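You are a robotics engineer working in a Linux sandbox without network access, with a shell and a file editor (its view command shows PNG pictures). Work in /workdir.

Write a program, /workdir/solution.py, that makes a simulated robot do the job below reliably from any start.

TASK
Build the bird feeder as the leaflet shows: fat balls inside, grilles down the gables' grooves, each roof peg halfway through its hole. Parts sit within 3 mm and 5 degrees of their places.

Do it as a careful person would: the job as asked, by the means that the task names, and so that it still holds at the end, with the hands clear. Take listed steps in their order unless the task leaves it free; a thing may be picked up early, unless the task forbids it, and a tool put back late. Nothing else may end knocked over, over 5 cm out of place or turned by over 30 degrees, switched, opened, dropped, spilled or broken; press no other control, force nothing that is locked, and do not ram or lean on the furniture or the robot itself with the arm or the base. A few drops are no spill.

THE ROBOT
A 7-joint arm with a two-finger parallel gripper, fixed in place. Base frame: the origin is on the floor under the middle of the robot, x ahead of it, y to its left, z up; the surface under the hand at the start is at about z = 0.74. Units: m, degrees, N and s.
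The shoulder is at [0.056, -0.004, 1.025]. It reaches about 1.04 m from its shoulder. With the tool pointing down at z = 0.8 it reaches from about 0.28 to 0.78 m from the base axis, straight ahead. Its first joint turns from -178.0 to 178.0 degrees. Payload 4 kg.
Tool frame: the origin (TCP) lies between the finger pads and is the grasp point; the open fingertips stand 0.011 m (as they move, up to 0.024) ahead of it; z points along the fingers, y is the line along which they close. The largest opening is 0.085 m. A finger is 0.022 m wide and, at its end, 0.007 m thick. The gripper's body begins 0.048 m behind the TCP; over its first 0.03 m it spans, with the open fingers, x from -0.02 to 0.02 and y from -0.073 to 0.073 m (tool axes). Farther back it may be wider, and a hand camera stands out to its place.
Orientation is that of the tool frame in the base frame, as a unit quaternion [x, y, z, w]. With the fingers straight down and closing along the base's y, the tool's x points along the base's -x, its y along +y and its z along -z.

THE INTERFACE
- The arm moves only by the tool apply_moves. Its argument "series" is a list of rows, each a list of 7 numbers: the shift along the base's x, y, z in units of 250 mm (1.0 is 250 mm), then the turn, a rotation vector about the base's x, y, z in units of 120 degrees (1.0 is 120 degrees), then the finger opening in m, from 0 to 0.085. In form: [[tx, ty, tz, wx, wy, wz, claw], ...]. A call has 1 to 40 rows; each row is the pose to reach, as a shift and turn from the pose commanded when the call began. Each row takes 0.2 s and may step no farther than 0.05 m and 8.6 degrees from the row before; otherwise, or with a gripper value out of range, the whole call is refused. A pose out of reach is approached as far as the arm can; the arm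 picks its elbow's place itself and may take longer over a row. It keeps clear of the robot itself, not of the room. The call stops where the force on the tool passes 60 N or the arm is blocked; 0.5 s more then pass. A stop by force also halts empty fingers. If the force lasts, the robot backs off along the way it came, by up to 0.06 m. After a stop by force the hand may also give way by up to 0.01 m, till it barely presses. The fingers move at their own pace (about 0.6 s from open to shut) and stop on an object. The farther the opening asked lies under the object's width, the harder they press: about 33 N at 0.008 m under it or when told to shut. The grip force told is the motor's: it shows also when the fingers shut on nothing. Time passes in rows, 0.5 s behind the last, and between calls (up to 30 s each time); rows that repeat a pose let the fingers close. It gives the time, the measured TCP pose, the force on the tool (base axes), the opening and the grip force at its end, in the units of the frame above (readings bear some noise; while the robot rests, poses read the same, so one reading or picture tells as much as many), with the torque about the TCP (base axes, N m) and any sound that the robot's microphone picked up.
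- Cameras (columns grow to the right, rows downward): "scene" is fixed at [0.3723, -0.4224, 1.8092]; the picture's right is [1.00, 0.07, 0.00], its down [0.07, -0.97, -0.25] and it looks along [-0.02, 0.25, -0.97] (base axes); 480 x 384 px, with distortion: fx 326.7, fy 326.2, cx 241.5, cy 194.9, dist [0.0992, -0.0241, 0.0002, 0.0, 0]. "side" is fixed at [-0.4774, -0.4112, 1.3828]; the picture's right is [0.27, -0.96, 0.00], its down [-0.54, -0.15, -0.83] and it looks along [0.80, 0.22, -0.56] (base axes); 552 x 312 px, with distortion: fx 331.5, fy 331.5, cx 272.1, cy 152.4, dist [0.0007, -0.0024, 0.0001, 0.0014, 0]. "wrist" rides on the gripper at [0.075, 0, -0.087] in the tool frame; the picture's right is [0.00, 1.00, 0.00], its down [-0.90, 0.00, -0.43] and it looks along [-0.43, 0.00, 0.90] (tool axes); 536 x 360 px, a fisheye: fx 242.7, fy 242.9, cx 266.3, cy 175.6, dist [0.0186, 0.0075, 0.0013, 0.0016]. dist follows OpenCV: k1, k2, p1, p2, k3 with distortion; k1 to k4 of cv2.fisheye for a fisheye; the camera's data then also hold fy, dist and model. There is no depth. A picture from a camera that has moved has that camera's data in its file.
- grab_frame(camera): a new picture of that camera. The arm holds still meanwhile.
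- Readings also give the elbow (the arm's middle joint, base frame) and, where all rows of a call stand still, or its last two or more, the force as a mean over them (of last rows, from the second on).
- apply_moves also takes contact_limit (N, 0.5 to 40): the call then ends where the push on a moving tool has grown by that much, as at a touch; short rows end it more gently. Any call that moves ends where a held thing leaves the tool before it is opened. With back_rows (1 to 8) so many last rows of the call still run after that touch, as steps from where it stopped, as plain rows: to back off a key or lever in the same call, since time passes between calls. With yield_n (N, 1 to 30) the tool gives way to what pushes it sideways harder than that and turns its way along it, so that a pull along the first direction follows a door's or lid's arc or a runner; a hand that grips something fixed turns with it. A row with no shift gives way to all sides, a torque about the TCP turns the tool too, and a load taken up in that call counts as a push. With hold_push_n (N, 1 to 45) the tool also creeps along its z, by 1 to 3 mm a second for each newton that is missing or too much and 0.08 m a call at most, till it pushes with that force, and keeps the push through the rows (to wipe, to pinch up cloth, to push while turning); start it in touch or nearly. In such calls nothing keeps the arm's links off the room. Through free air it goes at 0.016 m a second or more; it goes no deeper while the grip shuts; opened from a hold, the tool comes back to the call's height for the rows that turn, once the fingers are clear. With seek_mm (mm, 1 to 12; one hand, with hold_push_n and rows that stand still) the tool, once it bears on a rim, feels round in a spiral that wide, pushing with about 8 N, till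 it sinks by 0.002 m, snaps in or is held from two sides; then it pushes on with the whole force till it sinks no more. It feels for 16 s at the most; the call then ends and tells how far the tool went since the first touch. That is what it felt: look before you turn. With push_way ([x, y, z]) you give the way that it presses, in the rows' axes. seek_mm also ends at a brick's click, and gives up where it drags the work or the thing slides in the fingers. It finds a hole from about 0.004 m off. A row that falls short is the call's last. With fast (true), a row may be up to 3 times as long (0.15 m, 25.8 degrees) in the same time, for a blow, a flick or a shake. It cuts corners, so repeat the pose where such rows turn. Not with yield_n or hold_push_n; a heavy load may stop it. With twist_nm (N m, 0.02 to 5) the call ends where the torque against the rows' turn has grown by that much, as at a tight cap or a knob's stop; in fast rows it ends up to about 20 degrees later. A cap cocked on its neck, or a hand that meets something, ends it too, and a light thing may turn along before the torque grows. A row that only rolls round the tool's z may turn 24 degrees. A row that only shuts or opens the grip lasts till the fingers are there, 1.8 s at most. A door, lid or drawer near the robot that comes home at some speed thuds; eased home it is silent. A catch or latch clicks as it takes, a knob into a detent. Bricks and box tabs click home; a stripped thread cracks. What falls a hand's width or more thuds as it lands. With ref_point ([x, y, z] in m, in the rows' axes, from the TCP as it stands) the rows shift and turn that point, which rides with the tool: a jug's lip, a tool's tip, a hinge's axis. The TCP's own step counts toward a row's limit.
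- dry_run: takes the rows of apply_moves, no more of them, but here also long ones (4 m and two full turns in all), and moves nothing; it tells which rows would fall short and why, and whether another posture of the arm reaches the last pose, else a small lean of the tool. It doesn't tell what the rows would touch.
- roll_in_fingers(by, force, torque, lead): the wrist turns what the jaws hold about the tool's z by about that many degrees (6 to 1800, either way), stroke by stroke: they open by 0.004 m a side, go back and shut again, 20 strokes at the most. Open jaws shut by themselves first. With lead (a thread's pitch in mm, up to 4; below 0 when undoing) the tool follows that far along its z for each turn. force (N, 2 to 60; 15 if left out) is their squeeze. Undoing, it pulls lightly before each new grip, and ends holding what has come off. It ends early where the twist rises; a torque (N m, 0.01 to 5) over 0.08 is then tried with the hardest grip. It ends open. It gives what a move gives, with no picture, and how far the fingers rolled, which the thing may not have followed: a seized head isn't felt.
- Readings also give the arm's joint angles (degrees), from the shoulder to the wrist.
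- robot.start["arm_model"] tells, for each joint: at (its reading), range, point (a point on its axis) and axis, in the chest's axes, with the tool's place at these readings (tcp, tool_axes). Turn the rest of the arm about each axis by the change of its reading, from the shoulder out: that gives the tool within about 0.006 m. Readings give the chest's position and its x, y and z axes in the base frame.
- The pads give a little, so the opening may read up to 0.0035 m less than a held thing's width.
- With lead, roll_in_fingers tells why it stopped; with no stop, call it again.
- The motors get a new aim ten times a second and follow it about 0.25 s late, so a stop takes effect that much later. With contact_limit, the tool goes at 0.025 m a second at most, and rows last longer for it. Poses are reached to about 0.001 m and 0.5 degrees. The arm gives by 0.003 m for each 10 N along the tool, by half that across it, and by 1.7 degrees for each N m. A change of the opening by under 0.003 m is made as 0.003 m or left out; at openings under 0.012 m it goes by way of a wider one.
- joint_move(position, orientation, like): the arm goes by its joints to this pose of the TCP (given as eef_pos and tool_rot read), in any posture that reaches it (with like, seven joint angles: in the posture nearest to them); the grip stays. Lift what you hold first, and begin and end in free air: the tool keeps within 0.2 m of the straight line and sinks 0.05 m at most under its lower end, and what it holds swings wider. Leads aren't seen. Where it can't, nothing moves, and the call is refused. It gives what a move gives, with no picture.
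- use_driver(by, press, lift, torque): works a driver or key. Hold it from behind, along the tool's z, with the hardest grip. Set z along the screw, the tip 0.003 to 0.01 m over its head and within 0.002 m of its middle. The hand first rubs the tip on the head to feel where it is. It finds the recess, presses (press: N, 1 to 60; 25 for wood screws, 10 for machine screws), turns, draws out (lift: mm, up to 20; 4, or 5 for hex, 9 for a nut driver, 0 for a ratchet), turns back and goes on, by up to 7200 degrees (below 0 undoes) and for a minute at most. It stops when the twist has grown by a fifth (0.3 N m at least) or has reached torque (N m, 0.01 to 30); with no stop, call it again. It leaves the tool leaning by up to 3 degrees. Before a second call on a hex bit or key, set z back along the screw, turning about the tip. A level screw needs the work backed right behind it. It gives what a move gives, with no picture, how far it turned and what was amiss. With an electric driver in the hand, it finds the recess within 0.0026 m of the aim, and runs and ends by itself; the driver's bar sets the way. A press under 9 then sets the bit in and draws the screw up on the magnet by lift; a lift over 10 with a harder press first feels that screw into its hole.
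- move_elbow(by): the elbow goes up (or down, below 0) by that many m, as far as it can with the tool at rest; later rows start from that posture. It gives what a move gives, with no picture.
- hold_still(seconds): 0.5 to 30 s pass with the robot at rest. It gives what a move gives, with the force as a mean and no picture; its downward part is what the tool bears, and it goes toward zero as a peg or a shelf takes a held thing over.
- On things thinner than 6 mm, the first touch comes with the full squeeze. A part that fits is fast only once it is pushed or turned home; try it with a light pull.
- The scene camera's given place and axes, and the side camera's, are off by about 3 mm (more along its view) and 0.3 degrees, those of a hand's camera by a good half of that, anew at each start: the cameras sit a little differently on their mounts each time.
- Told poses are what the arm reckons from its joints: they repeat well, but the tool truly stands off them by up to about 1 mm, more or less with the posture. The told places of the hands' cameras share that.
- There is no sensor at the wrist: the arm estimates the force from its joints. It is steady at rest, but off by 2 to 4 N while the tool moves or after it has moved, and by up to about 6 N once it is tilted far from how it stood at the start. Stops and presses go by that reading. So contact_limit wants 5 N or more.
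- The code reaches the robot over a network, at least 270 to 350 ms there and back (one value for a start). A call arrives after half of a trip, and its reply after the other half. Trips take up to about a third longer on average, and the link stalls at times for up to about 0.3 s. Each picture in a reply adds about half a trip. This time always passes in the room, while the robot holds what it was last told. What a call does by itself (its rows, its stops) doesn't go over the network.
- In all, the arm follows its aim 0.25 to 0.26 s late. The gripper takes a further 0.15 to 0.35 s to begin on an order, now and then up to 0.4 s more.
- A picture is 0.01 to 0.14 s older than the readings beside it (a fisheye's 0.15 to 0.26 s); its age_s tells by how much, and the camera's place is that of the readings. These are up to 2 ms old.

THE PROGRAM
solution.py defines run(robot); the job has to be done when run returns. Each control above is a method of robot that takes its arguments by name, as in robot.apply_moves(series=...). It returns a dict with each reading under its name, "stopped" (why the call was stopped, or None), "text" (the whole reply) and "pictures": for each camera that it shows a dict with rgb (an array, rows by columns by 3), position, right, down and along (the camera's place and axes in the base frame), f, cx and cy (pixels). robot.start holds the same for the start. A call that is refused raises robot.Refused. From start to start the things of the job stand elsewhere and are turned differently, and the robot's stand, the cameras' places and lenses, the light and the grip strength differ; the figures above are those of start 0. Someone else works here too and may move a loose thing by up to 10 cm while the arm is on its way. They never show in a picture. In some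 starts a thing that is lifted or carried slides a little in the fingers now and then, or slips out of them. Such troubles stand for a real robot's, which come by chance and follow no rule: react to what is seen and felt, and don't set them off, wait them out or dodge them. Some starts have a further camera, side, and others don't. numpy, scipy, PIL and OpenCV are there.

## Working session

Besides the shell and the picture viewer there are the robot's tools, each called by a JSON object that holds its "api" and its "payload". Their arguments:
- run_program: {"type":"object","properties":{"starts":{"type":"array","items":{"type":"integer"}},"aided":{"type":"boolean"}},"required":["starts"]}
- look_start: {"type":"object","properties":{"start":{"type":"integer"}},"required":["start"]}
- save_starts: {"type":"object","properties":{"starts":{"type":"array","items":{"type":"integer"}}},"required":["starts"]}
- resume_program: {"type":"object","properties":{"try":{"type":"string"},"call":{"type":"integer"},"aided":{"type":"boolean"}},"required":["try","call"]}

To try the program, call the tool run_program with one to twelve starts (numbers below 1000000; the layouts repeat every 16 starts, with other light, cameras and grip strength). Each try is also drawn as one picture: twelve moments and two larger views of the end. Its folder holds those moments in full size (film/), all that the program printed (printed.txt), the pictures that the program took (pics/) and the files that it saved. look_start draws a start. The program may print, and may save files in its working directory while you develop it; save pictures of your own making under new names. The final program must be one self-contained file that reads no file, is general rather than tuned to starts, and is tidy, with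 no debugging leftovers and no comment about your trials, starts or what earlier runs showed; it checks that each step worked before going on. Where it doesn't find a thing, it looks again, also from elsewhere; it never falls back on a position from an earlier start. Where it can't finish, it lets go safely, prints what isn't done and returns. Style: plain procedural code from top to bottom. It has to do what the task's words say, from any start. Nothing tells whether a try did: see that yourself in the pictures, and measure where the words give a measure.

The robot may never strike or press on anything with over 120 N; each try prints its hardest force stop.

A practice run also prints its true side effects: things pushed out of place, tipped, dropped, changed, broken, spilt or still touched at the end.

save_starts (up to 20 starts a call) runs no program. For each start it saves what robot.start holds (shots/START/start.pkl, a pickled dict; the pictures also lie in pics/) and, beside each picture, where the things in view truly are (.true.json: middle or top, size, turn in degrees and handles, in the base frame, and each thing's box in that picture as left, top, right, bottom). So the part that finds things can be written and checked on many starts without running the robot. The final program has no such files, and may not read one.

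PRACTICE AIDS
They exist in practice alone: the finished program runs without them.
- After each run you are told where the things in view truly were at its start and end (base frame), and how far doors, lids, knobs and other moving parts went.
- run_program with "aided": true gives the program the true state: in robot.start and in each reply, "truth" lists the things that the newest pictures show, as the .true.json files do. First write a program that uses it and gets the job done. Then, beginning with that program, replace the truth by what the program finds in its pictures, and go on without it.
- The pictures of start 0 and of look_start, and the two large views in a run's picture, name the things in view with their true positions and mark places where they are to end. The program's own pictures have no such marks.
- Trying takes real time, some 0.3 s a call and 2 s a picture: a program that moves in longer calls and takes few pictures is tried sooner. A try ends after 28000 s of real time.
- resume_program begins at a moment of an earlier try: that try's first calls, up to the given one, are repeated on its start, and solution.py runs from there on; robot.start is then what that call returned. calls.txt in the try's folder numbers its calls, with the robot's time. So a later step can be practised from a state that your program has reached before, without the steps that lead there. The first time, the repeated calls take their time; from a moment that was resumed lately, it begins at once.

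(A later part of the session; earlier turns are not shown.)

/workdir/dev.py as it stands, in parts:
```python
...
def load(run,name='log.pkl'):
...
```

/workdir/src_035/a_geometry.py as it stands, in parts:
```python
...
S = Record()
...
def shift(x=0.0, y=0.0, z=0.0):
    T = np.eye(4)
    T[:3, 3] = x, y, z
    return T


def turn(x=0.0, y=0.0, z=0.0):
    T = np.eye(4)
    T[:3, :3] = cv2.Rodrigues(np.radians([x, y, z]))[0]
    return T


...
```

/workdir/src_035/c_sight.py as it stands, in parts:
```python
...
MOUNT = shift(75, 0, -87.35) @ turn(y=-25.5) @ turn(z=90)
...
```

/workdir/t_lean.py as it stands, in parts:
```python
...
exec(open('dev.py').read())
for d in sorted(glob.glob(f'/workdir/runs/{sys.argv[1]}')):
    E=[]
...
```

{"api": "run_program", "payload": {"starts": [3000,3001,3002,3003,3004,3005,3006,3007,3008,3009,3010,3011]}}

```text
start 3000: the program ran to its end; ended at 1310 s after 608 calls; force stops 0; side effects: none; picture: runs/036_start3000/film.png
truly, at the start (base frame, m): green gable middle [0.827, -0.085, 0.832], turned -135.0 degrees; wire grille middle [0.742, -0.036, 0.792], turned -135.0 degrees; short roof peg middle [0.419, -0.211, 0.767], turned -135.0 degrees; long perch middle [0.534, -0.096, 0.767], turned -135.0 degrees; sunflower seed cup middle [0.865, -0.01, 0.763], turned 136.0 degrees; green gable middle [0.778, -0.135, 0.832], turned 45.0 degrees; wire grille middle [0.703, 0.003, 0.792], turned -135.0 degrees; short roof peg middle [0.387, -0.179, 0.767], turned -135.0 degrees; long perch middle [0.502, -0.064, 0.767], turned -135.0 degrees; peanut cup middle [0.512, 0.024, 0.761], turned 27.0 degrees; fat ball middle [0.329, -0.244, 0.781], turned -135.0 degrees; fat ball middle [0.272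, -0.301, 0.781], turned -135.0 degrees; fat ball middle [0.199, -0.397, 0.776], turned 41.0 degrees; red feeder roof middle [0.371, -0.442, 0.78], turned -45.0 degrees
truly, at the end (base frame, m): green gable middle [0.511, -0.316, 0.839], turned -135.0 degrees; wire grille middle [0.596, -0.276, 0.816], turned 45.0 degrees; short roof peg middle [0.636, -0.192, 0.9], turned -135.0 degrees; long perch middle [0.62, -0.301, 0.793], turned 45.0 degrees; sunflower seed cup middle [0.666, -0.16, 0.781], turned -176.0 degrees; green gable middle [0.635, -0.192, 0.838], turned 45.0 degrees; wire grille middle [0.552, -0.232, 0.816], turned 45.0 degrees; short roof peg middle [0.51, -0.317, 0.9], turned -135.0 degrees; long perch middle [0.527, -0.208, 0.793], turned 45.0 degrees; peanut cup middle [0.48, -0.347, 0.781], turned -49.0 degrees; fat ball middle [0.573, -0.255, 0.797], turned -90.0 degrees; fat ball middle [0.61, -0.218, 0.797], turned -1.0 degrees; fat ball middle [0.536, -0.291, 0.797], turned 11.0 degrees; red feeder roof middle [0.573, -0.254, 0.884], turned 45.0 degrees; joinery board middle [0.534, -0.216, 0.759], turned -135.0 degrees; feeder floor middle [0.573, -0.255, 0.776], turned -135.0 degrees
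The feeder is built.

start 3001: the program ran to its end; ended at 1107 s after 560 calls; force stops 0; side effects: none; picture: runs/036_start3001/film.png
truly, at the start (base frame, m): green gable middle [0.595, 0.375, 0.832], turned -90.0 degrees; wire grille middle [0.5, 0.349, 0.792], turned -90.0 degrees; short roof peg middle [0.395, -0.003, 0.767], turned -90.0 degrees; long perch middle [0.395, 0.16, 0.767], turned -90.0 degrees; sunflower seed cup middle [0.3, 0.441, 0.763], turned -91.0 degrees; green gable middle [0.595, 0.305, 0.832], turned 90.0 degrees; wire grille middle [0.445, 0.349, 0.792], turned -90.0 degrees; short roof peg middle [0.35, -0.003, 0.767], turned -90.0 degrees; long perch middle [0.35, 0.16, 0.767], turned -90.0 degrees; peanut cup middle [0.296, 0.124, 0.761], turned 171.0 degrees; fat ball middle [0.355, -0.09, 0.781], turned -90.0 degrees; fat ball middle [0.31, -0.159, 0.776], turned 101.0 degrees; fat ball middle [0.302, -0.333, 0.764], turned 123.0 degrees; red feeder roof middle [0.482, -0.237, 0.78], turned -5.0 degrees; boiled egg middle [0.46, -0.38, 0.772], turned -90.0 degrees; small honey pot middle [0.555, -0.38, 0.766], turned -90.0 degrees
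truly, at the end (base frame, m): green gable middle [0.534, -0.012, 0.839], turned -90.0 degrees; wire grille middle [0.566, 0.077, 0.816], turned -90.0 degrees; short roof peg middle [0.534, 0.163, 0.9], turned -90.0 degrees; long perch middle [0.601, 0.075, 0.793], turned -90.0 degrees; sunflower seed cup middle [0.535, 0.208, 0.781], turned 53.0 degrees; green gable middle [0.534, 0.164, 0.838], turned 90.0 degrees; wire grille middle [0.504, 0.077, 0.816], turned 90.0 degrees; short roof peg middle [0.534, -0.013, 0.9], turned -90.0 degrees; long perch middle [0.469, 0.074, 0.793], turned 90.0 degrees; peanut cup middle [0.534, -0.057, 0.781], turned 101.0 degrees; fat ball middle [0.535, 0.075, 0.797], turned 0.0 degrees; fat ball middle [0.535, 0.127, 0.797], turned 176.0 degrees; fat ball middle [0.535, 0.023, 0.797], turned -27.0 degrees; red feeder roof middle [0.534, 0.076, 0.884], turned 90.0 degrees; joinery board middle [0.48, 0.075, 0.759], turned -90.0 degrees; feeder floor middle [0.535, 0.075, 0.776], turned -90.0 degrees
The feeder is built.

start 3002: the program ran to its end; ended at 1131 s after 545 calls; force stops 0; side effects: none; picture: runs/036_start3002/film.png
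truly, at the start (base frame, m): green gable middle [0.545, 0.375, 0.832], turned -90.0 degrees; wire grille middle [0.45, 0.349, 0.792], turned -90.0 degrees; short roof peg middle [0.345, -0.003, 0.767], turned -90.0 degrees; long perch middle [0.345, 0.16, 0.767], turned -90.0 degrees; sunflower seed cup middle [0.297, 0.429, 0.767], turned 94.0 degrees; green gable middle [0.545, 0.305, 0.832], turned 90.0 degrees; wire grille middle [0.395, 0.349, 0.792], turned -90.0 degrees; short roof peg middle [0.3, -0.003, 0.767], turned -90.0 degrees; long perch middle [0.3, 0.16, 0.767], turned -90.0 degrees; peanut cup middle [0.235, 0.155, 0.755], turned 166.0 degrees; fat ball middle [0.305, -0.09, 0.781], turned -90.0 degrees; fat ball middle [0.305, -0.17, 0.781], turned -90.0 degrees; fat ball middle [0.242, -0.375, 0.764], turned -104.0 degrees; red feeder roof middle [0.475, -0.2, 0.78], turned 0.0 degrees; joinery board middle [0.43, 0.075, 0.759], turned -90.0 degrees; feeder floor middle [0.485, 0.075, 0.776], turned -90.0 degrees
truly, at the end (base frame, m): green gable middle [0.485, -0.012, 0.839], turned -90.0 degrees; wire grille middle [0.516, 0.077, 0.816], turned -90.0 degrees; short roof peg middle [0.485, 0.164, 0.9], turned 90.0 degrees; long perch middle [0.551, 0.076, 0.793], turned -90.0 degrees; sunflower seed cup middle [0.485, 0.208, 0.781], turned 166.0 degrees; green gable middle [0.485, 0.164, 0.838], turned 90.0 degrees; wire grille middle [0.453, 0.077, 0.816], turned -90.0 degrees; short roof peg middle [0.485, -0.012, 0.9], turned -90.0 degrees; long perch middle [0.419, 0.076, 0.793], turned -90.0 degrees; peanut cup middle [0.486, -0.056, 0.781], turned 93.0 degrees; fat ball middle [0.485, 0.075, 0.797], turned -15.0 degrees; fat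 ball middle [0.485, 0.127, 0.797], turned 30.0 degrees; fat ball middle [0.485, 0.023, 0.797], turned 122.0 degrees; red feeder roof middle [0.485, 0.076, 0.884], turned 90.0 degrees; joinery board middle [0.43, 0.075, 0.759], turned -90.0 degrees; feeder floor middle [0.485, 0.075, 0.776], turned -90.0 degrees
The feeder is built.

start 3003: the program ran to its end; ended at 1450 s after 694 calls; force stops 0; side effects: none; picture: runs/036_start3003/film.png
truly, at the start (base frame, m): green gable middle [0.495, 0.425, 0.832], turned -90.0 degrees; wire grille middle [0.4, 0.399, 0.792], turned -90.0 degrees; short roof peg middle [0.295, 0.047, 0.767], turned -90.0 degrees; long perch middle [0.295, 0.21, 0.767], turned -90.0 degrees; sunflower seed cup middle [0.199, 0.437, 0.762], turned -119.0 degrees; green gable middle [0.495, 0.355, 0.832], turned 90.0 degrees; wire grille middle [0.345, 0.399, 0.792], turned -90.0 degrees; short roof peg middle [0.25, 0.047, 0.767], turned -90.0 degrees; long perch middle [0.25, 0.21, 0.767], turned -90.0 degrees; peanut cup middle [0.453, 0.475, 0.767], turned -21.0 degrees; fat ball middle [0.255, -0.04, 0.781], turned -90.0 degrees; fat ball middle [0.255, -0.12, 0.781], turned -90.0 degrees; fat ball middle [0.193, -0.251, 0.764], turned -35.0 degrees; red feeder roof middle [0.425, -0.15, 0.78], turned 0.0 degrees; joinery board middle [0.38, 0.125, 0.759], turned -90.0 degrees; feeder floor middle [0.435, 0.125, 0.776], turned -90.0 degrees
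truly, at the end (base frame, m): green gable middle [0.435, 0.037, 0.838], turned -90.0 degrees; wire grille middle [0.404, 0.127, 0.816], turned -90.0 degrees; short roof peg middle [0.435, 0.214, 0.9], turned -90.0 degrees; long perch middle [0.501, 0.125, 0.793], turned -90.0 degrees; sunflower seed cup middle [0.435, 0.256, 0.781], turned -51.0 degrees; green gable middle [0.435, 0.214, 0.838], turned 90.0 degrees; wire grille middle [0.466, 0.127, 0.816], turned 90.0 degrees; short roof peg middle [0.435, 0.037, 0.9], turned -90.0 degrees; long perch middle [0.369, 0.126, 0.793], turned -90.0 degrees; peanut cup middle [0.435, -0.006, 0.781], turned -56.0 degrees; fat ball middle [0.435, 0.125, 0.797], turned -30.0 degrees; fat ball middle [0.435, 0.177, 0.797], turned 47.0 degrees; fat ball middle [0.435, 0.073, 0.797], turned -171.0 degrees; red feeder roof middle [0.435, 0.125, 0.884], turned -90.0 degrees; joinery board middle [0.38, 0.125, 0.759], turned -90.0 degrees; feeder floor middle [0.435, 0.125, 0.776], turned -90.0 degrees
The feeder is built.

start 3004: the program ran to its end; ended at 1062 s after 528 calls; force stops 0; side effects: none; picture: runs/036_start3004/film.png
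truly, at the start (base frame, m): green gable middle [0.686, -0.156, 0.832], turned -135.0 degrees; wire grille middle [0.6, -0.107, 0.792], turned -135.0 degrees; short roof peg middle [0.277, -0.281, 0.767], turned -135.0 degrees; long perch middle [0.392, -0.166, 0.767], turned -135.0 degrees; sunflower seed cup middle [0.574, 0.018, 0.767], turned -155.0 degrees; green gable middle [0.636, -0.205, 0.832], turned 45.0 degrees; wire grille middle [0.561, -0.068, 0.792], turned -135.0 degrees; short roof peg middle [0.245, -0.25, 0.767], turned -135.0 degrees; long perch middle [0.361, -0.134, 0.767], turned -135.0 degrees; peanut cup middle [0.483, 0.058, 0.763], turned 38.0 degrees; fat ball middle [0.187, -0.315, 0.781], turned -135.0 degrees; fat ball middle [0.131, -0.371, 0.781], turned -135.0 degrees; fat ball middle [0.074, -0.428, 0.781], turned -135.0 degrees; red feeder roof middle [0.23, -0.513, 0.78], turned -45.0 degrees; feeder floor middle [0.431, -0.326, 0.776], turned -135.0 degrees; joinery board middle [0.393, -0.287, 0.759], turned -135.0 degrees
truly, at the end (base frame, m): green gable middle [0.37, -0.388, 0.838], turned -136.0 degrees; wire grille middle [0.455, -0.347, 0.816], turned -135.0 degrees; short roof peg middle [0.495, -0.263, 0.9], turned -135.0 degrees; long perch middle [0.479, -0.372, 0.793], turned -135.0 degrees; sunflower seed cup middle [0.526, -0.232, 0.781], turned 97.0 degrees; green gable middle [0.494, -0.263, 0.838], turned 45.0 degrees; wire grille middle [0.411, -0.303, 0.816], turned -135.0 degrees; short roof peg middle [0.369, -0.389, 0.9], turned -135.0 degrees; long perch middle [0.386, -0.279, 0.793], turned -135.0 degrees; peanut cup middle [0.339, -0.419, 0.781], turned -34.0 degrees; fat ball middle [0.432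, -0.325, 0.797], turned -75.0 degrees; fat ball middle [0.468, -0.289, 0.797], turned -15.0 degrees; fat ball middle [0.395, -0.362, 0.797], turned 164.0 degrees; red feeder roof middle [0.432, -0.325, 0.884], turned -135.0 degrees; joinery board middle [0.393, -0.287, 0.759], turned -135.0 degrees; feeder floor middle [0.432, -0.326, 0.776], turned -135.0 degrees
The feeder is built.

start 3005: the program ran to its end; ended at 1131 s after 565 calls; force stops 0; side effects: none; picture: runs/036_start3005/film.png
truly, at the start (base frame, m): green gable middle [0.721, -0.12, 0.832], turned -135.0 degrees; wire grille middle [0.636, -0.072, 0.792], turned -135.0 degrees; short roof peg middle [0.312, -0.246, 0.767], turned -135.0 degrees; long perch middle [0.428, -0.131, 0.767], turned -135.0 degrees; sunflower seed cup middle [0.563, 0.105, 0.767], turned 131.0 degrees; green gable middle [0.672, -0.17, 0.832], turned 45.0 degrees; wire grille middle [0.597, -0.033, 0.792], turned -135.0 degrees; short roof peg middle [0.281, -0.214, 0.767], turned -135.0 degrees; long perch middle [0.396, -0.099, 0.767], turned -135.0 degrees; peanut cup middle [0.735, -0.049, 0.767], turned 14.0 degrees; fat ball middle [0.275, -0.328, 0.776], turned -145.0 degrees; fat ball middle [0.166, -0.336, 0.781], turned -135.0 degrees; fat ball middle [0.053, -0.392, 0.776], turned 104.0 degrees; red feeder roof middle [0.265, -0.477, 0.78], turned -45.0 degrees; joinery board middle [0.428, -0.251, 0.759], turned -135.0 degrees; feeder floor middle [0.467, -0.29, 0.776], turned -135.0 degrees
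truly, at the end (base frame, m): green gable middle [0.405, -0.352, 0.839], turned -135.0 degrees; wire grille middle [0.49, -0.311, 0.816], turned -135.0 degrees; short roof peg middle [0.529, -0.228, 0.9], turned -135.0 degrees; long perch middle [0.514, -0.336, 0.793], turned -135.0 degrees; sunflower seed cup middle [0.561, -0.197, 0.781], turned -169.0 degrees; green gable middle [0.529, -0.228, 0.838], turned 45.0 degrees; wire grille middle [0.446, -0.267, 0.816], turned 45.0 degrees; short roof peg middle [0.404, -0.353, 0.9], turned -135.0 degrees; long perch middle [0.421, -0.243, 0.793], turned -135.0 degrees; peanut cup middle [0.374, -0.384, 0.781], turned 14.0 degrees; fat ball middle [0.467, -0.29, 0.797], turned -153.0 degrees; fat ball middle [0.504, -0.253, 0.797], turned 0.0 degrees; fat ball middle [0.43, -0.327, 0.797], turned 30.0 degrees; red feeder roof middle [0.467, -0.29, 0.884], turned -135.0 degrees; joinery board middle [0.428, -0.251, 0.759], turned -135.0 degrees; feeder floor middle [0.467, -0.29, 0.776], turned -135.0 degrees
The feeder is built.

start 3006: the program ran to its end; ended at 1150 s after 560 calls; force stops 0; side effects: none; picture: runs/036_start3006/film.png
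truly, at the start (base frame, m): green gable middle [0.757, -0.085, 0.832], turned -135.0 degrees; wire grille middle [0.671, -0.036, 0.792], turned -135.0 degrees; short roof peg middle [0.348, -0.211, 0.767], turned -135.0 degrees; long perch middle [0.463, -0.096, 0.767], turned -135.0 degrees; sunflower seed cup middle [0.56, 0.075, 0.767], turned 52.0 degrees; green gable middle [0.707, -0.134, 0.832], turned 45.0 degrees; wire grille middle [0.632, 0.003, 0.792], turned -135.0 degrees; short roof peg middle [0.316, -0.179, 0.767], turned -135.0 degrees; long perch middle [0.431, -0.064, 0.767], turned -135.0 degrees; peanut cup middle [0.428, 0.007, 0.762], turned -160.0 degrees; fat ball middle [0.258, -0.244, 0.781], turned -135.0 degrees; fat ball middle [0.201, -0.301, 0.781], turned -135.0 degrees; fat ball middle [0.145, -0.357, 0.781], turned -135.0 degrees; red feeder roof middle [0.3, -0.442, 0.78], turned -45.0 degrees; feeder floor middle [0.502, -0.255, 0.776], turned -135.0 degrees; joinery board middle [0.463, -0.216, 0.759], turned -135.0 degrees
truly, at the end (base frame, m): green gable middle [0.44, -0.317, 0.839], turned -135.0 degrees; wire grille middle [0.525, -0.276, 0.816], turned -135.0 degrees; short roof peg middle [0.565, -0.192, 0.9], turned 45.0 degrees; long perch middle [0.549, -0.301, 0.793], turned -135.0 degrees; sunflower seed cup middle [0.596, -0.162, 0.781], turned -179.0 degrees; green gable middle [0.565, -0.192, 0.838], turned 45.0 degrees; wire grille middle [0.482, -0.232, 0.816], turned -135.0 degrees; short roof peg middle [0.44, -0.317, 0.9], turned 45.0 degrees; long perch middle [0.456, -0.208, 0.793], turned -135.0 degrees; peanut cup middle [0.409, -0.348, 0.781], turned 124.0 degrees; fat ball middle [0.502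, -0.255, 0.797], turned -90.0 degrees; fat ball middle [0.539, -0.218, 0.797], turned -1.0 degrees; fat ball middle [0.465, -0.291, 0.797], turned -165.0 degrees; red feeder roof middle [0.502, -0.254, 0.884], turned 45.0 degrees; joinery board middle [0.463, -0.216, 0.759], turned -135.0 degrees; feeder floor middle [0.502, -0.255, 0.776], turned -135.0 degrees
The feeder is built.

start 3007: the program ran to its end; ended at 1109 s after 542 calls; force stops 0; side effects: none; picture: runs/036_start3007/film.png
truly, at the start (base frame, m): green gable middle [0.686, -0.085, 0.832], turned -135.0 degrees; wire grille middle [0.6, -0.036, 0.792], turned -135.0 degrees; short roof peg middle [0.277, -0.211, 0.767], turned -135.0 degrees; long perch middle [0.392, -0.096, 0.767], turned -135.0 degrees; sunflower seed cup middle [0.704, -0.011, 0.767], turned -24.0 degrees; green gable middle [0.636, -0.134, 0.832], turned 45.0 degrees; wire grille middle [0.561, 0.003, 0.792], turned -135.0 degrees; short roof peg middle [0.245, -0.179, 0.767], turned -135.0 degrees; long perch middle [0.361, -0.064, 0.767], turned -135.0 degrees; peanut cup middle [0.742, -0.077, 0.767], turned -113.0 degrees; fat ball middle [0.187, -0.244, 0.781], turned -135.0 degrees; fat ball middle [0.131, -0.301, 0.781], turned -135.0 degrees; fat ball middle [0.035, -0.34, 0.776], turned 111.0 degrees; red feeder roof middle [0.23, -0.442, 0.78], turned -45.0 degrees
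truly, at the end (base frame, m): green gable middle [0.369, -0.317, 0.838], turned -135.0 degrees; wire grille middle [0.455, -0.276, 0.816], turned -135.0 degrees; short roof peg middle [0.494, -0.193, 0.9], turned -135.0 degrees; long perch middle [0.479, -0.301, 0.793], turned -135.0 degrees; sunflower seed cup middle [0.525, -0.162, 0.781], turned 84.0 degrees; green gable middle [0.494, -0.192, 0.838], turned 45.0 degrees; wire grille middle [0.411, -0.232, 0.816], turned -135.0 degrees; short roof peg middle [0.368, -0.317, 0.9], turned -135.0 degrees; long perch middle [0.385, -0.208, 0.793], turned -135.0 degrees; peanut cup middle [0.339, -0.347, 0.781], turned -78.0 degrees; fat ball middle [0.431, -0.255, 0.797], turned -75.0 degrees; fat ball middle [0.468, -0.218, 0.797], turned -1.0 degrees; fat ball middle [0.395, -0.291, 0.797], turned 36.0 degrees; red feeder roof middle [0.431, -0.255, 0.884], turned 45.0 degrees; joinery board middle [0.393, -0.216, 0.759], turned -135.0 degrees; feeder floor middle [0.432, -0.255, 0.776], turned -135.0 degrees
The feeder is built.

start 3008: the program ran to its end; ended at 1191 s after 640 calls; force stops 0; side effects: none; picture: runs/036_start3008/film.png
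truly, at the start (base frame, m): green gable middle [0.651, -0.12, 0.832], turned -135.0 degrees; wire grille middle [0.565, -0.072, 0.792], turned -135.0 degrees; short roof peg middle [0.242, -0.246, 0.767], turned -135.0 degrees; long perch middle [0.357, -0.131, 0.767], turned -135.0 degrees; sunflower seed cup middle [0.675, -0.055, 0.767], turned -81.0 degrees; green gable middle [0.601, -0.17, 0.832], turned 45.0 degrees; wire grille middle [0.526, -0.033, 0.792], turned -135.0 degrees; short roof peg middle [0.21, -0.214, 0.767], turned -135.0 degrees; long perch middle [0.325, -0.099, 0.767], turned -135.0 degrees; peanut cup middle [0.4, 0.03, 0.767], turned 1.0 degrees; fat ball middle [0.152, -0.279, 0.781], turned -135.0 degrees; fat ball middle [0.063, -0.31, 0.776], turned 135.0 degrees; fat ball middle [-0.01, -0.402, 0.776], turned 77.0 degrees; red feeder roof middle [0.194, -0.477, 0.78], turned -45.0 degrees; feeder floor middle [0.396, -0.29, 0.776], turned -135.0 degrees; joinery board middle [0.357, -0.251, 0.759], turned -135.0 degrees
truly, at the end (base frame, m): green gable middle [0.333, -0.352, 0.838], turned -135.0 degrees; wire grille middle [0.418, -0.311, 0.816], turned -135.0 degrees; short roof peg middle [0.459, -0.228, 0.9], turned -135.0 degrees; long perch middle [0.442, -0.337, 0.793], turned -135.0 degrees; sunflower seed cup middle [0.49, -0.197, 0.781], turned 40.0 degrees; green gable middle [0.459, -0.228, 0.838], turned 45.0 degrees; wire grille middle [0.375, -0.267, 0.816], turned -135.0 degrees; short roof peg middle [0.333, -0.352, 0.9], turned -135.0 degrees; long perch middle [0.348, -0.243, 0.793], turned -135.0 degrees; peanut cup middle [0.303, -0.384, 0.781], turned -96.0 degrees; fat ball middle [0.396, -0.29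, 0.797], turned -75.0 degrees; fat ball middle [0.433, -0.253, 0.797], turned 165.0 degrees; fat ball middle [0.359, -0.327, 0.797], turned -44.0 degrees; red feeder roof middle [0.396, -0.289, 0.884], turned 45.0 degrees; joinery board middle [0.357, -0.251, 0.759], turned -135.0 degrees; feeder floor middle [0.396, -0.29, 0.776], turned -135.0 degrees
The feeder is built.

start 3009: the program ran to its end; ended at 1076 s after 548 calls; force stops 0; side effects: none; picture: runs/036_start3009/film.png
truly, at the start (base frame, m): green gable middle [0.651, -0.12, 0.832], turned -135.0 degrees; wire grille middle [0.565, -0.071, 0.792], turned -135.0 degrees; short roof peg middle [0.242, -0.246, 0.767], turned -135.0 degrees; long perch middle [0.357, -0.131, 0.767], turned -135.0 degrees; sunflower seed cup middle [0.52, 0.087, 0.767], turned 69.0 degrees; green gable middle [0.601, -0.17, 0.832], turned 45.0 degrees; wire grille middle [0.526, -0.033, 0.792], turned -135.0 degrees; short roof peg middle [0.21, -0.214, 0.767], turned -135.0 degrees; long perch middle [0.325, -0.099, 0.767], turned -135.0 degrees; peanut cup middle [0.455, 0.049, 0.767], turned 136.0 degrees; fat ball middle [0.152, -0.279, 0.781], turned -135.0 degrees; fat ball middle [0.095, -0.336, 0.781], turned -135.0 degrees; fat ball middle [0.0, -0.41, 0.776], turned -168.0 degrees; red feeder roof middle [0.194, -0.477, 0.78], turned -45.0 degrees; feeder floor middle [0.396, -0.29, 0.776], turned -135.0 degrees; joinery board middle [0.357, -0.251, 0.759], turned -135.0 degrees
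truly, at the end (base frame, m): green gable middle [0.333, -0.353, 0.838], turned -135.0 degrees; wire grille middle [0.419, -0.311, 0.816], turned -135.0 degrees; short roof peg middle [0.459, -0.227, 0.9], turned -135.0 degrees; long perch middle [0.442, -0.337, 0.793], turned -135.0 degrees; sunflower seed cup middle [0.489, -0.196, 0.781], turned 141.0 degrees; green gable middle [0.459, -0.227, 0.839], turned 45.0 degrees; wire grille middle [0.375, -0.267, 0.816], turned 45.0 degrees; short roof peg middle [0.333, -0.352, 0.9], turned -135.0 degrees; long perch middle [0.349, -0.244, 0.793], turned -135.0 degrees; peanut cup middle [0.303, -0.383, 0.781], turned 124.0 degrees; fat ball middle [0.396, -0.29, 0.797], turned -75.0 degrees; fat ball middle [0.433, -0.253, 0.797], turned -15.0 degrees; fat ball middle [0.359, -0.327, 0.797], turned 43.0 degrees; red feeder roof middle [0.396, -0.289, 0.884], turned 45.0 degrees; joinery board middle [0.357, -0.251, 0.759], turned -135.0 degrees; feeder floor middle [0.396, -0.29, 0.776], turned -135.0 degrees
The feeder is built.

start 3010: the program ran to its end; ended at 1132 s after 558 calls; force stops 0; side effects: none; picture: runs/036_start3010/film.png
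truly, at the start (base frame, m): green gable middle [0.595, 0.425, 0.832], turned -90.0 degrees; wire grille middle [0.5, 0.399, 0.792], turned -90.0 degrees; short roof peg middle [0.395, 0.047, 0.767], turned -90.0 degrees; long perch middle [0.395, 0.21, 0.767], turned -90.0 degrees; sunflower seed cup middle [0.294, 0.234, 0.761], turned -163.0 degrees; green gable middle [0.595, 0.355, 0.832], turned 90.0 degrees; wire grille middle [0.445, 0.399, 0.792], turned -90.0 degrees; short roof peg middle [0.35, 0.047, 0.767], turned -90.0 degrees; long perch middle [0.35, 0.21, 0.767], turned -90.0 degrees; peanut cup middle [0.366, 0.408, 0.767], turned 151.0 degrees; fat ball middle [0.355, -0.04, 0.781], turned -90.0 degrees; fat ball middle [0.355, -0.12, 0.781], turned -90.0 degrees; fat ball middle [0.36, -0.295, 0.764], turned 37.0 degrees; red feeder roof middle [0.539, -0.174, 0.78], turned 167.0 degrees; feeder floor middle [0.535, 0.125, 0.776], turned -90.0 degrees; joinery board middle [0.48, 0.125, 0.759], turned -90.0 degrees
truly, at the end (base frame, m): green gable middle [0.535, 0.038, 0.839], turned -90.0 degrees; wire grille middle [0.566, 0.127, 0.816], turned 90.0 degrees; short roof peg middle [0.535, 0.214, 0.9], turned -90.0 degrees; long perch middle [0.601, 0.125, 0.793], turned 90.0 degrees; sunflower seed cup middle [0.535, 0.258, 0.781], turned -92.0 degrees; green gable middle [0.535, 0.214, 0.838], turned 90.0 degrees; wire grille middle [0.504, 0.127, 0.816], turned 90.0 degrees; short roof peg middle [0.535, 0.038, 0.9], turned -90.0 degrees; long perch middle [0.469, 0.125, 0.793], turned -90.0 degrees; peanut cup middle [0.535, -0.006, 0.781], turned 174.0 degrees; fat ball middle [0.535, 0.125, 0.797], turned -30.0 degrees; fat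 ball middle [0.535, 0.177, 0.797], turned 59.0 degrees; fat ball middle [0.535, 0.073, 0.797], turned 51.0 degrees; red feeder roof middle [0.535, 0.126, 0.884], turned -90.0 degrees; joinery board middle [0.48, 0.125, 0.759], turned -90.0 degrees; feeder floor middle [0.535, 0.125, 0.776], turned -90.0 degrees
The feeder is built.

start 3011: the program ran to its end; ended at 1199 s after 561 calls; force stops 0; side effects: none; picture: runs/036_start3011/film.png
truly, at the start (base frame, m): green gable middle [0.757, -0.014, 0.832], turned -135.0 degrees; wire grille middle [0.671, 0.035, 0.792], turned -135.0 degrees; short roof peg middle [0.348, -0.14, 0.767], turned -135.0 degrees; long perch middle [0.463, -0.025, 0.767], turned -135.0 degrees; sunflower seed cup middle [0.613, 0.118, 0.767], turned 169.0 degrees; green gable middle [0.707, -0.064, 0.832], turned 45.0 degrees; wire grille middle [0.632, 0.073, 0.792], turned -135.0 degrees; short roof peg middle [0.316, -0.108, 0.767], turned -135.0 degrees; long perch middle [0.431, 0.007, 0.767], turned -135.0 degrees; peanut cup middle [0.422, 0.072, 0.762], turned -63.0 degrees; fat ball middle [0.258, -0.173, 0.781], turned -135.0 degrees; fat ball middle [0.201, -0.23, 0.781], turned -135.0 degrees; fat ball middle [0.081, -0.355, 0.764], turned -54.0 degrees; red feeder roof middle [0.3, -0.371, 0.78], turned -45.0 degrees; boiled egg middle [0.127, -0.453, 0.772], turned -135.0 degrees; small honey pot middle [0.194, -0.52, 0.766], turned -135.0 degrees
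truly, at the end (base frame, m): green gable middle [0.44, -0.245, 0.839], turned -135.0 degrees; wire grille middle [0.525, -0.204, 0.816], turned -135.0 degrees; short roof peg middle [0.564, -0.121, 0.9], turned -135.0 degrees; long perch middle [0.549, -0.23, 0.793], turned -135.0 degrees; sunflower seed cup middle [0.596, -0.091, 0.781], turned 102.0 degrees; green gable middle [0.564, -0.121, 0.838], turned 45.0 degrees; wire grille middle [0.481, -0.161, 0.816], turned -135.0 degrees; short roof peg middle [0.439, -0.246, 0.9], turned -135.0 degrees; long perch middle [0.456, -0.136, 0.793], turned -135.0 degrees; peanut cup middle [0.409, -0.276, 0.781], turned -133.0 degrees; fat ball middle [0.502, -0.184, 0.797], turned -60.0 degrees; fat ball middle [0.539, -0.147, 0.797], turned -1.0 degrees; fat ball middle [0.465, -0.221, 0.797], turned -151.0 degrees; red feeder roof middle [0.502, -0.183, 0.884], turned 45.0 degrees; joinery board middle [0.463, -0.145, 0.759], turned -135.0 degrees; feeder floor middle [0.502, -0.184, 0.776], turned -135.0 degrees
The feeder is built.
```

```bash
cd /workdir && cp solution.py solution_036.py && cat enderr.py && python enderr.py <<'E'
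3000 573 -255 -135 511 -316 596 -276 636 -192 620 -301 666 -160 635 -192 552 -232 510 -317 527 -208 480 -347 573 -255 610 -218 536 -291 573 -254
3001 535 75 -90 534 -12 566 77 534 163 601 75 535 208 534 164 504 77 534 -13 469 74 534 -57 535 75 535 127 535 23 534 76
3002 485 75 -90 485 -12 516 77 485 164 551 76 485 208 485 164 453 77 485 -12 419 76 486 -56 485 75 485 127 485 23 485 76
3003 435 125 -90 435 37 404 127 435 214 501 125 435 256 435 214 466 127 435 37 369 126 435 -6 435 125 435 177 435 73 435 125
3004 432 -326 -135 370 -388 455 -347 495 -263 479 -372 526 -232 494 -263 411 -303 369 -389 386 -279 339 -419 432 -325 468 -289 395 -362 432 -325
3005 467 -290 -135 405 -352 490 -311 529 -228 514 -336 561 -197 529 -228 446 -267 404 -353 421 -243 374 -384 467 -290 504 -253 430 -327 467 -290
3006 502 -255 -135 440 -317 525 -276 565 -192 549 -301 596 -162 565 -192 482 -232 440 -317 456 -208 409 -348 502 -255 539 -218 465 -291 502 -254
3007 432 -255 -135 369 -317 455 -276 494 -193 479 -301 525 -162 494 -192 411 -232 368 -317 385 -208 339 -347 431 -255 468 -218 395 -291 431 -255
3008 396 -290 -135 333 -352 418 -311 459 -228 442 -337 490 -197 459 -228 375 -267 333 -352 348 -243 303 -384 396 -290 433 -253 359 -327 396 -289
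3009 396 -290 -135 333 -353 419 -311 459 -227 442 -337 489 -196 459 -227 375 -267 333 -352 349 -244 303 -383 396 -290 433 -253 359 -327 396 -289
3010 535 125 -90 535 38 566 127 535 214 601 125 535 258 535 214 504 127 535 38 469 125 535 -6 535 125 535 177 535 73 535 126
3011 502 -184 -135 440 -245 525 -204 564 -121 549 -230 596 -91 564 -121 481 -161 439 -246 456 -136 409 -276 502 -184 539 -147 465 -221 502 -183
E
head -5 runs/036_start3003/calls.txt; for r in runs/036_*; do echo $r $(grep -ci "left the tool\|thud" $r/calls.txt) $(cat $r/printed.txt | wc -l); done
```

```text
"""rows: start floorx floory yaw, then xy of gable grille peg perch seed gable grille peg perch nut ball ball ball roof"""
import sys,numpy as np
N='gable grille peg perch seed gable grille peg perch nut ball ball ball roof'.split()
P=dict(gable=[(88,0),(-88,0)],grille=[(0,31),(0,-31)],peg=[(88,0),(-88,0)],perch=[(0,66),(0,-66)],seed=[(-132,0)],nut=[(132,0)],ball=[(0,0),(52,0),(-52,0)],roof=[(0,0)])
for l in sys.stdin:
    v=np.array(l.split(),float)
    if not len(v): continue
    a=np.radians(v[3]);R=np.array([[np.cos(a),np.sin(a)],[-np.sin(a),np.cos(a)]]);q=(v[4:].reshape(-1,2)-v[1:3])@R.T
    e=[min((p-np.array(t) for t in P[n]),key=np.linalg.norm) for n,p in zip(N,q)];d=np.linalg.norm(e,axis=1)
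    print(int(v[0]),'max %.1f'%d.max(),' '.join(f'{n}({x[0]:.1f},{x[1]:.1f})' for n,x,k in zip(N,e,d) if k>1.9))
3000 max 1.7 
3001 max 2.0 grille(-2.0,0.0) grille(-2.0,0.0)
3002 max 2.2 grille(-2.0,0.0) grille(-2.0,-1.0)
3003 max 2.0 grille(-2.0,0.0) grille(-2.0,0.0)
3004 max 1.4 
3005 max 1.4 
3006 max 2.2 grille(-2.1,0.6)
3007 max 1.8 
3008 max 1.4 
3009 max 1.4 
3010 max 2.0 grille(-2.0,0.0) grille(-2.0,0.0)
3011 max 2.2 grille(-2.1,-0.6)
1 2.6 s apply_moves
2 12.6 s joint_move
3 12.9 s grab_frame
4 16.7 s apply_moves
5 17.0 s grab_frame
runs/036_start3000 0 1
runs/036_start3001 0 1
runs/036_start3002 0 1
runs/036_start3003 0 1
runs/036_start3004 0 1
runs/036_start3005 0 1
runs/036_start3006 0 1
runs/036_start3007 0 1
runs/036_start3008 0 1
runs/036_start3009 0 1
runs/036_start3010 0 1
runs/036_start3011 0 1
```

View /workdir/runs/036_start3003/film.png

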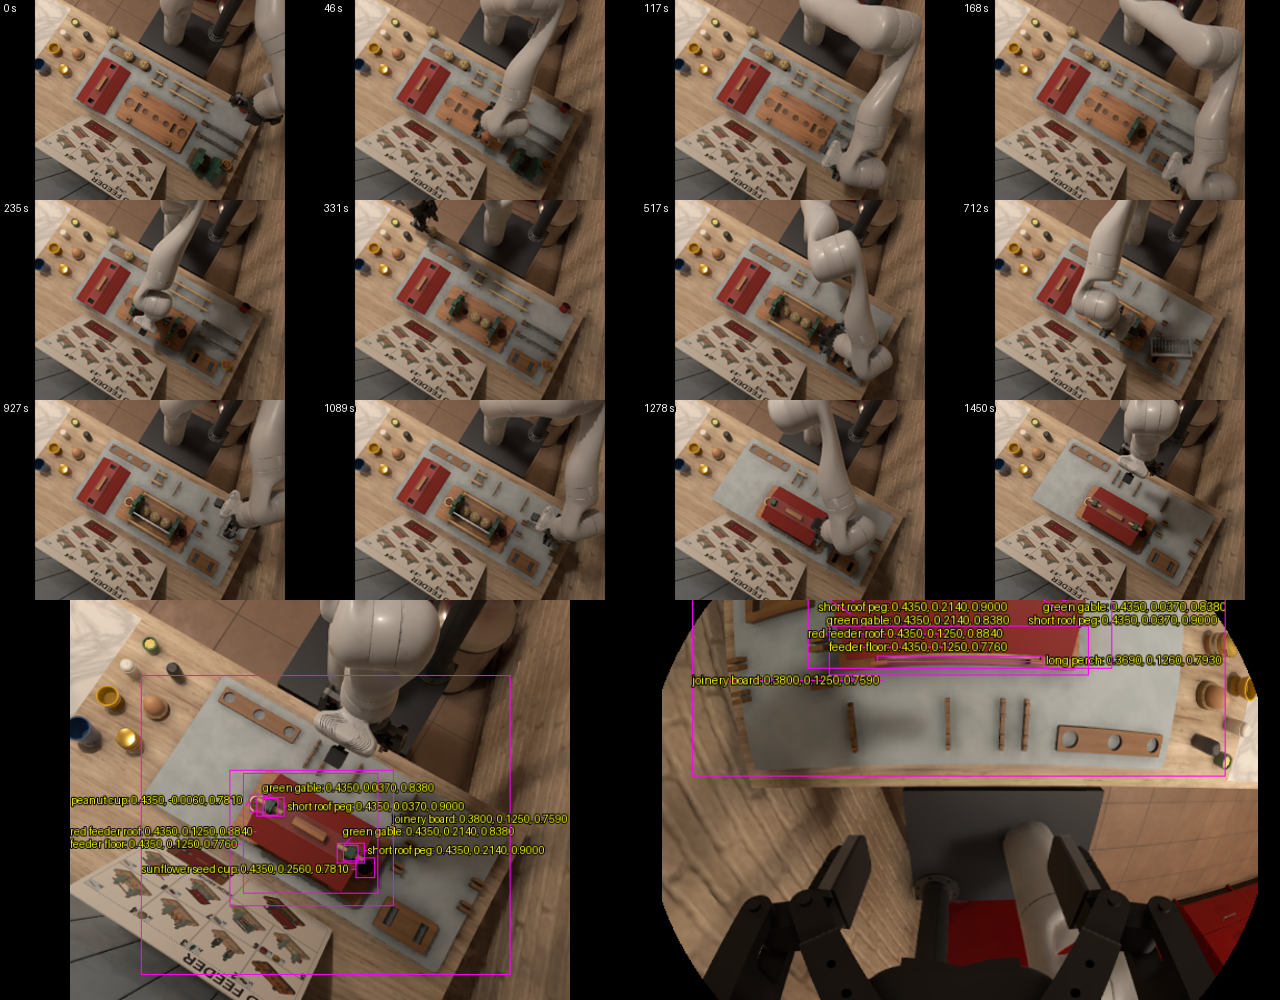

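```bash
cd /workdir && cat runs/036_start3003/pics/$(ls runs/036_start3003/pics | grep json | sed -n 50p) | head -c 900; echo; for r in runs/036_*; do echo $r $(ls $r/pics/*.png | wc -l); done; ls runs/036_start3003/film | head -20; tail -3 runs/036_start3003/calls.txt
```

```text
{"position": [0.241, -0.2242, 0.9282], "right": [0.4971, -0.8677, -0.0001], "down": [-0.747, -0.4279, 0.5088], "along": [-0.4416, -0.2529, -0.8609], "f": 242.7, "cx": 266.3, "cy": 175.6, "fy": 242.9, "dist": [0.0186, 0.0075, 0.0013, 0.0016], "model": "fisheye", "age_s": 0.219}
runs/036_start3000 167
runs/036_start3001 145
runs/036_start3002 147
runs/036_start3003 193
runs/036_start3004 142
runs/036_start3005 151
runs/036_start3006 144
runs/036_start3007 157
runs/036_start3008 163
runs/036_start3009 145
runs/036_start3010 145
runs/036_start3011 159
00_0s.png
01_46s.png
02_117s.png
03_168s.png
04_235s.png
05_331s.png
06_517s.png
07_712s.png
08_927s.png
09_1089s.png
10_1278s.png
11_1450s.png
692 1445.7 s grab_frame
693 1447.2 s apply_moves
694 1450.0 s apply_moves
```

```bash
cd /workdir && cat > thumbs.py <<'E'
"""thumbs.py RUN first last [cols] [w]: contact sheet of a try's pictures"""
import sys,glob,cv2,numpy as np
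d=sorted(glob.glob(f'runs/{sys.argv[1]}'))[-1];F=sorted(glob.glob(d+'/pics/*_wrist.png'))[int(sys.argv[2]):int(sys.argv[3])]
cols=int(sys.argv[4]) if len(sys.argv)>4 else 10;w=int(sys.argv[5]) if len(sys.argv)>5 else 160
ims=[]
for k,f in enumerate(F):
    im=cv2.imread(f)[:300,68:468];im=cv2.resize(im,(w,w*3//4),interpolation=cv2.INTER_AREA)
    t=str(k+int(sys.argv[2]));cv2.putText(im,t,(2,12),0,0.45,(0,0,0),3);cv2.putText(im,t,(2,12),0,0.45,(255,255,255),1);ims.append(im)
while len(ims)%cols: ims.append(ims[0]*0)
cv2.imwrite('v/o.png',np.vstack([np.hstack(ims[k:k+cols]) for k in range(0,len(ims),cols)]))
E
python thumbs.py 036_start3003 88 168
```

```text
(no output)
```

View /workdir/v/o.png

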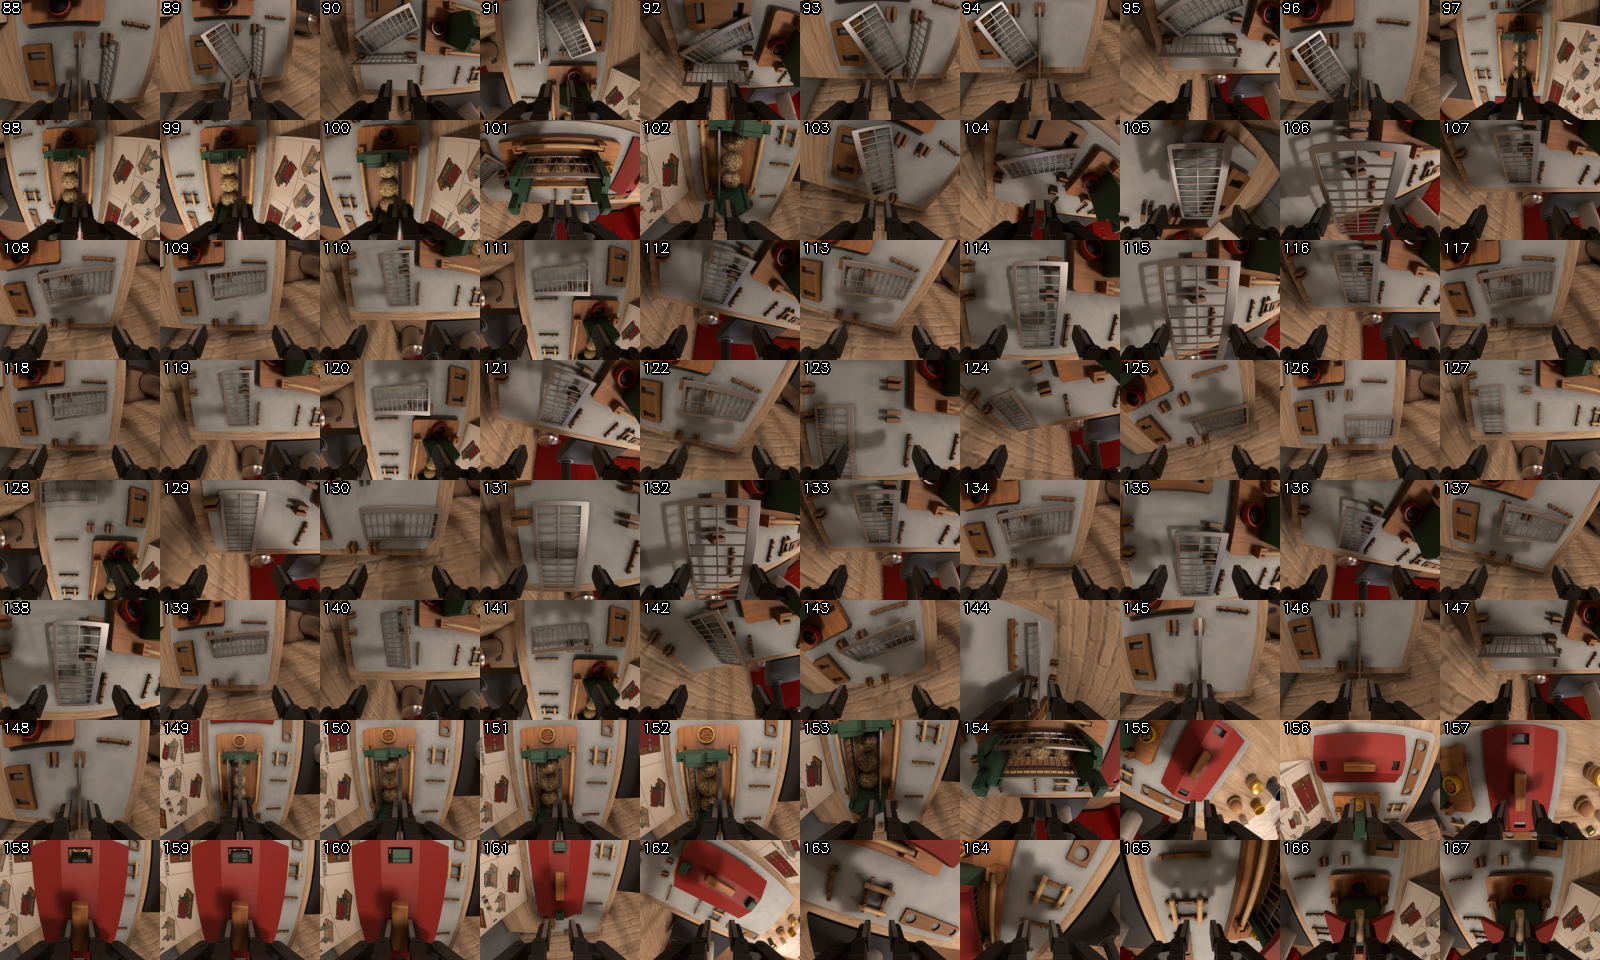

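```bash
cd /workdir && cat > where.py <<'E'
"""where.py RUN floorx floory yaw: the TCP of each wrist picture in the bench frame, compactly"""
import sys,glob,json,numpy as np
from dev import *
d=sorted(glob.glob(f'runs/{sys.argv[1]}'))[-1];S.bench=shift(float(sys.argv[2]),float(sys.argv[3]),776)@turn(z=float(sys.argv[4]))
out=[]
for k,f in enumerate(sorted(glob.glob(d+'/pics/*_wrist.json'))):
    p=json.load(open(f));B=shift(*1000*np.array(p['position']));B[:3,:3]=np.c_[p['right'],p['down'],p['along']]
    T=inv(S.bench)@B@inv(MOUNT);out.append(f'{k}:{T[0,3]:.0f},{T[1,3]:.0f},{T[2,3]:.0f}')
print(' '.join(out[int(sys.argv[5]) if len(sys.argv)>5 else 14:]))
E
python thumbs.py 036_start3000 84 164 && cp v/o.png v/a.png && python thumbs.py 036_start3008 14 104 && cp v/o.png v/b.png
```

```text
(no output)
```

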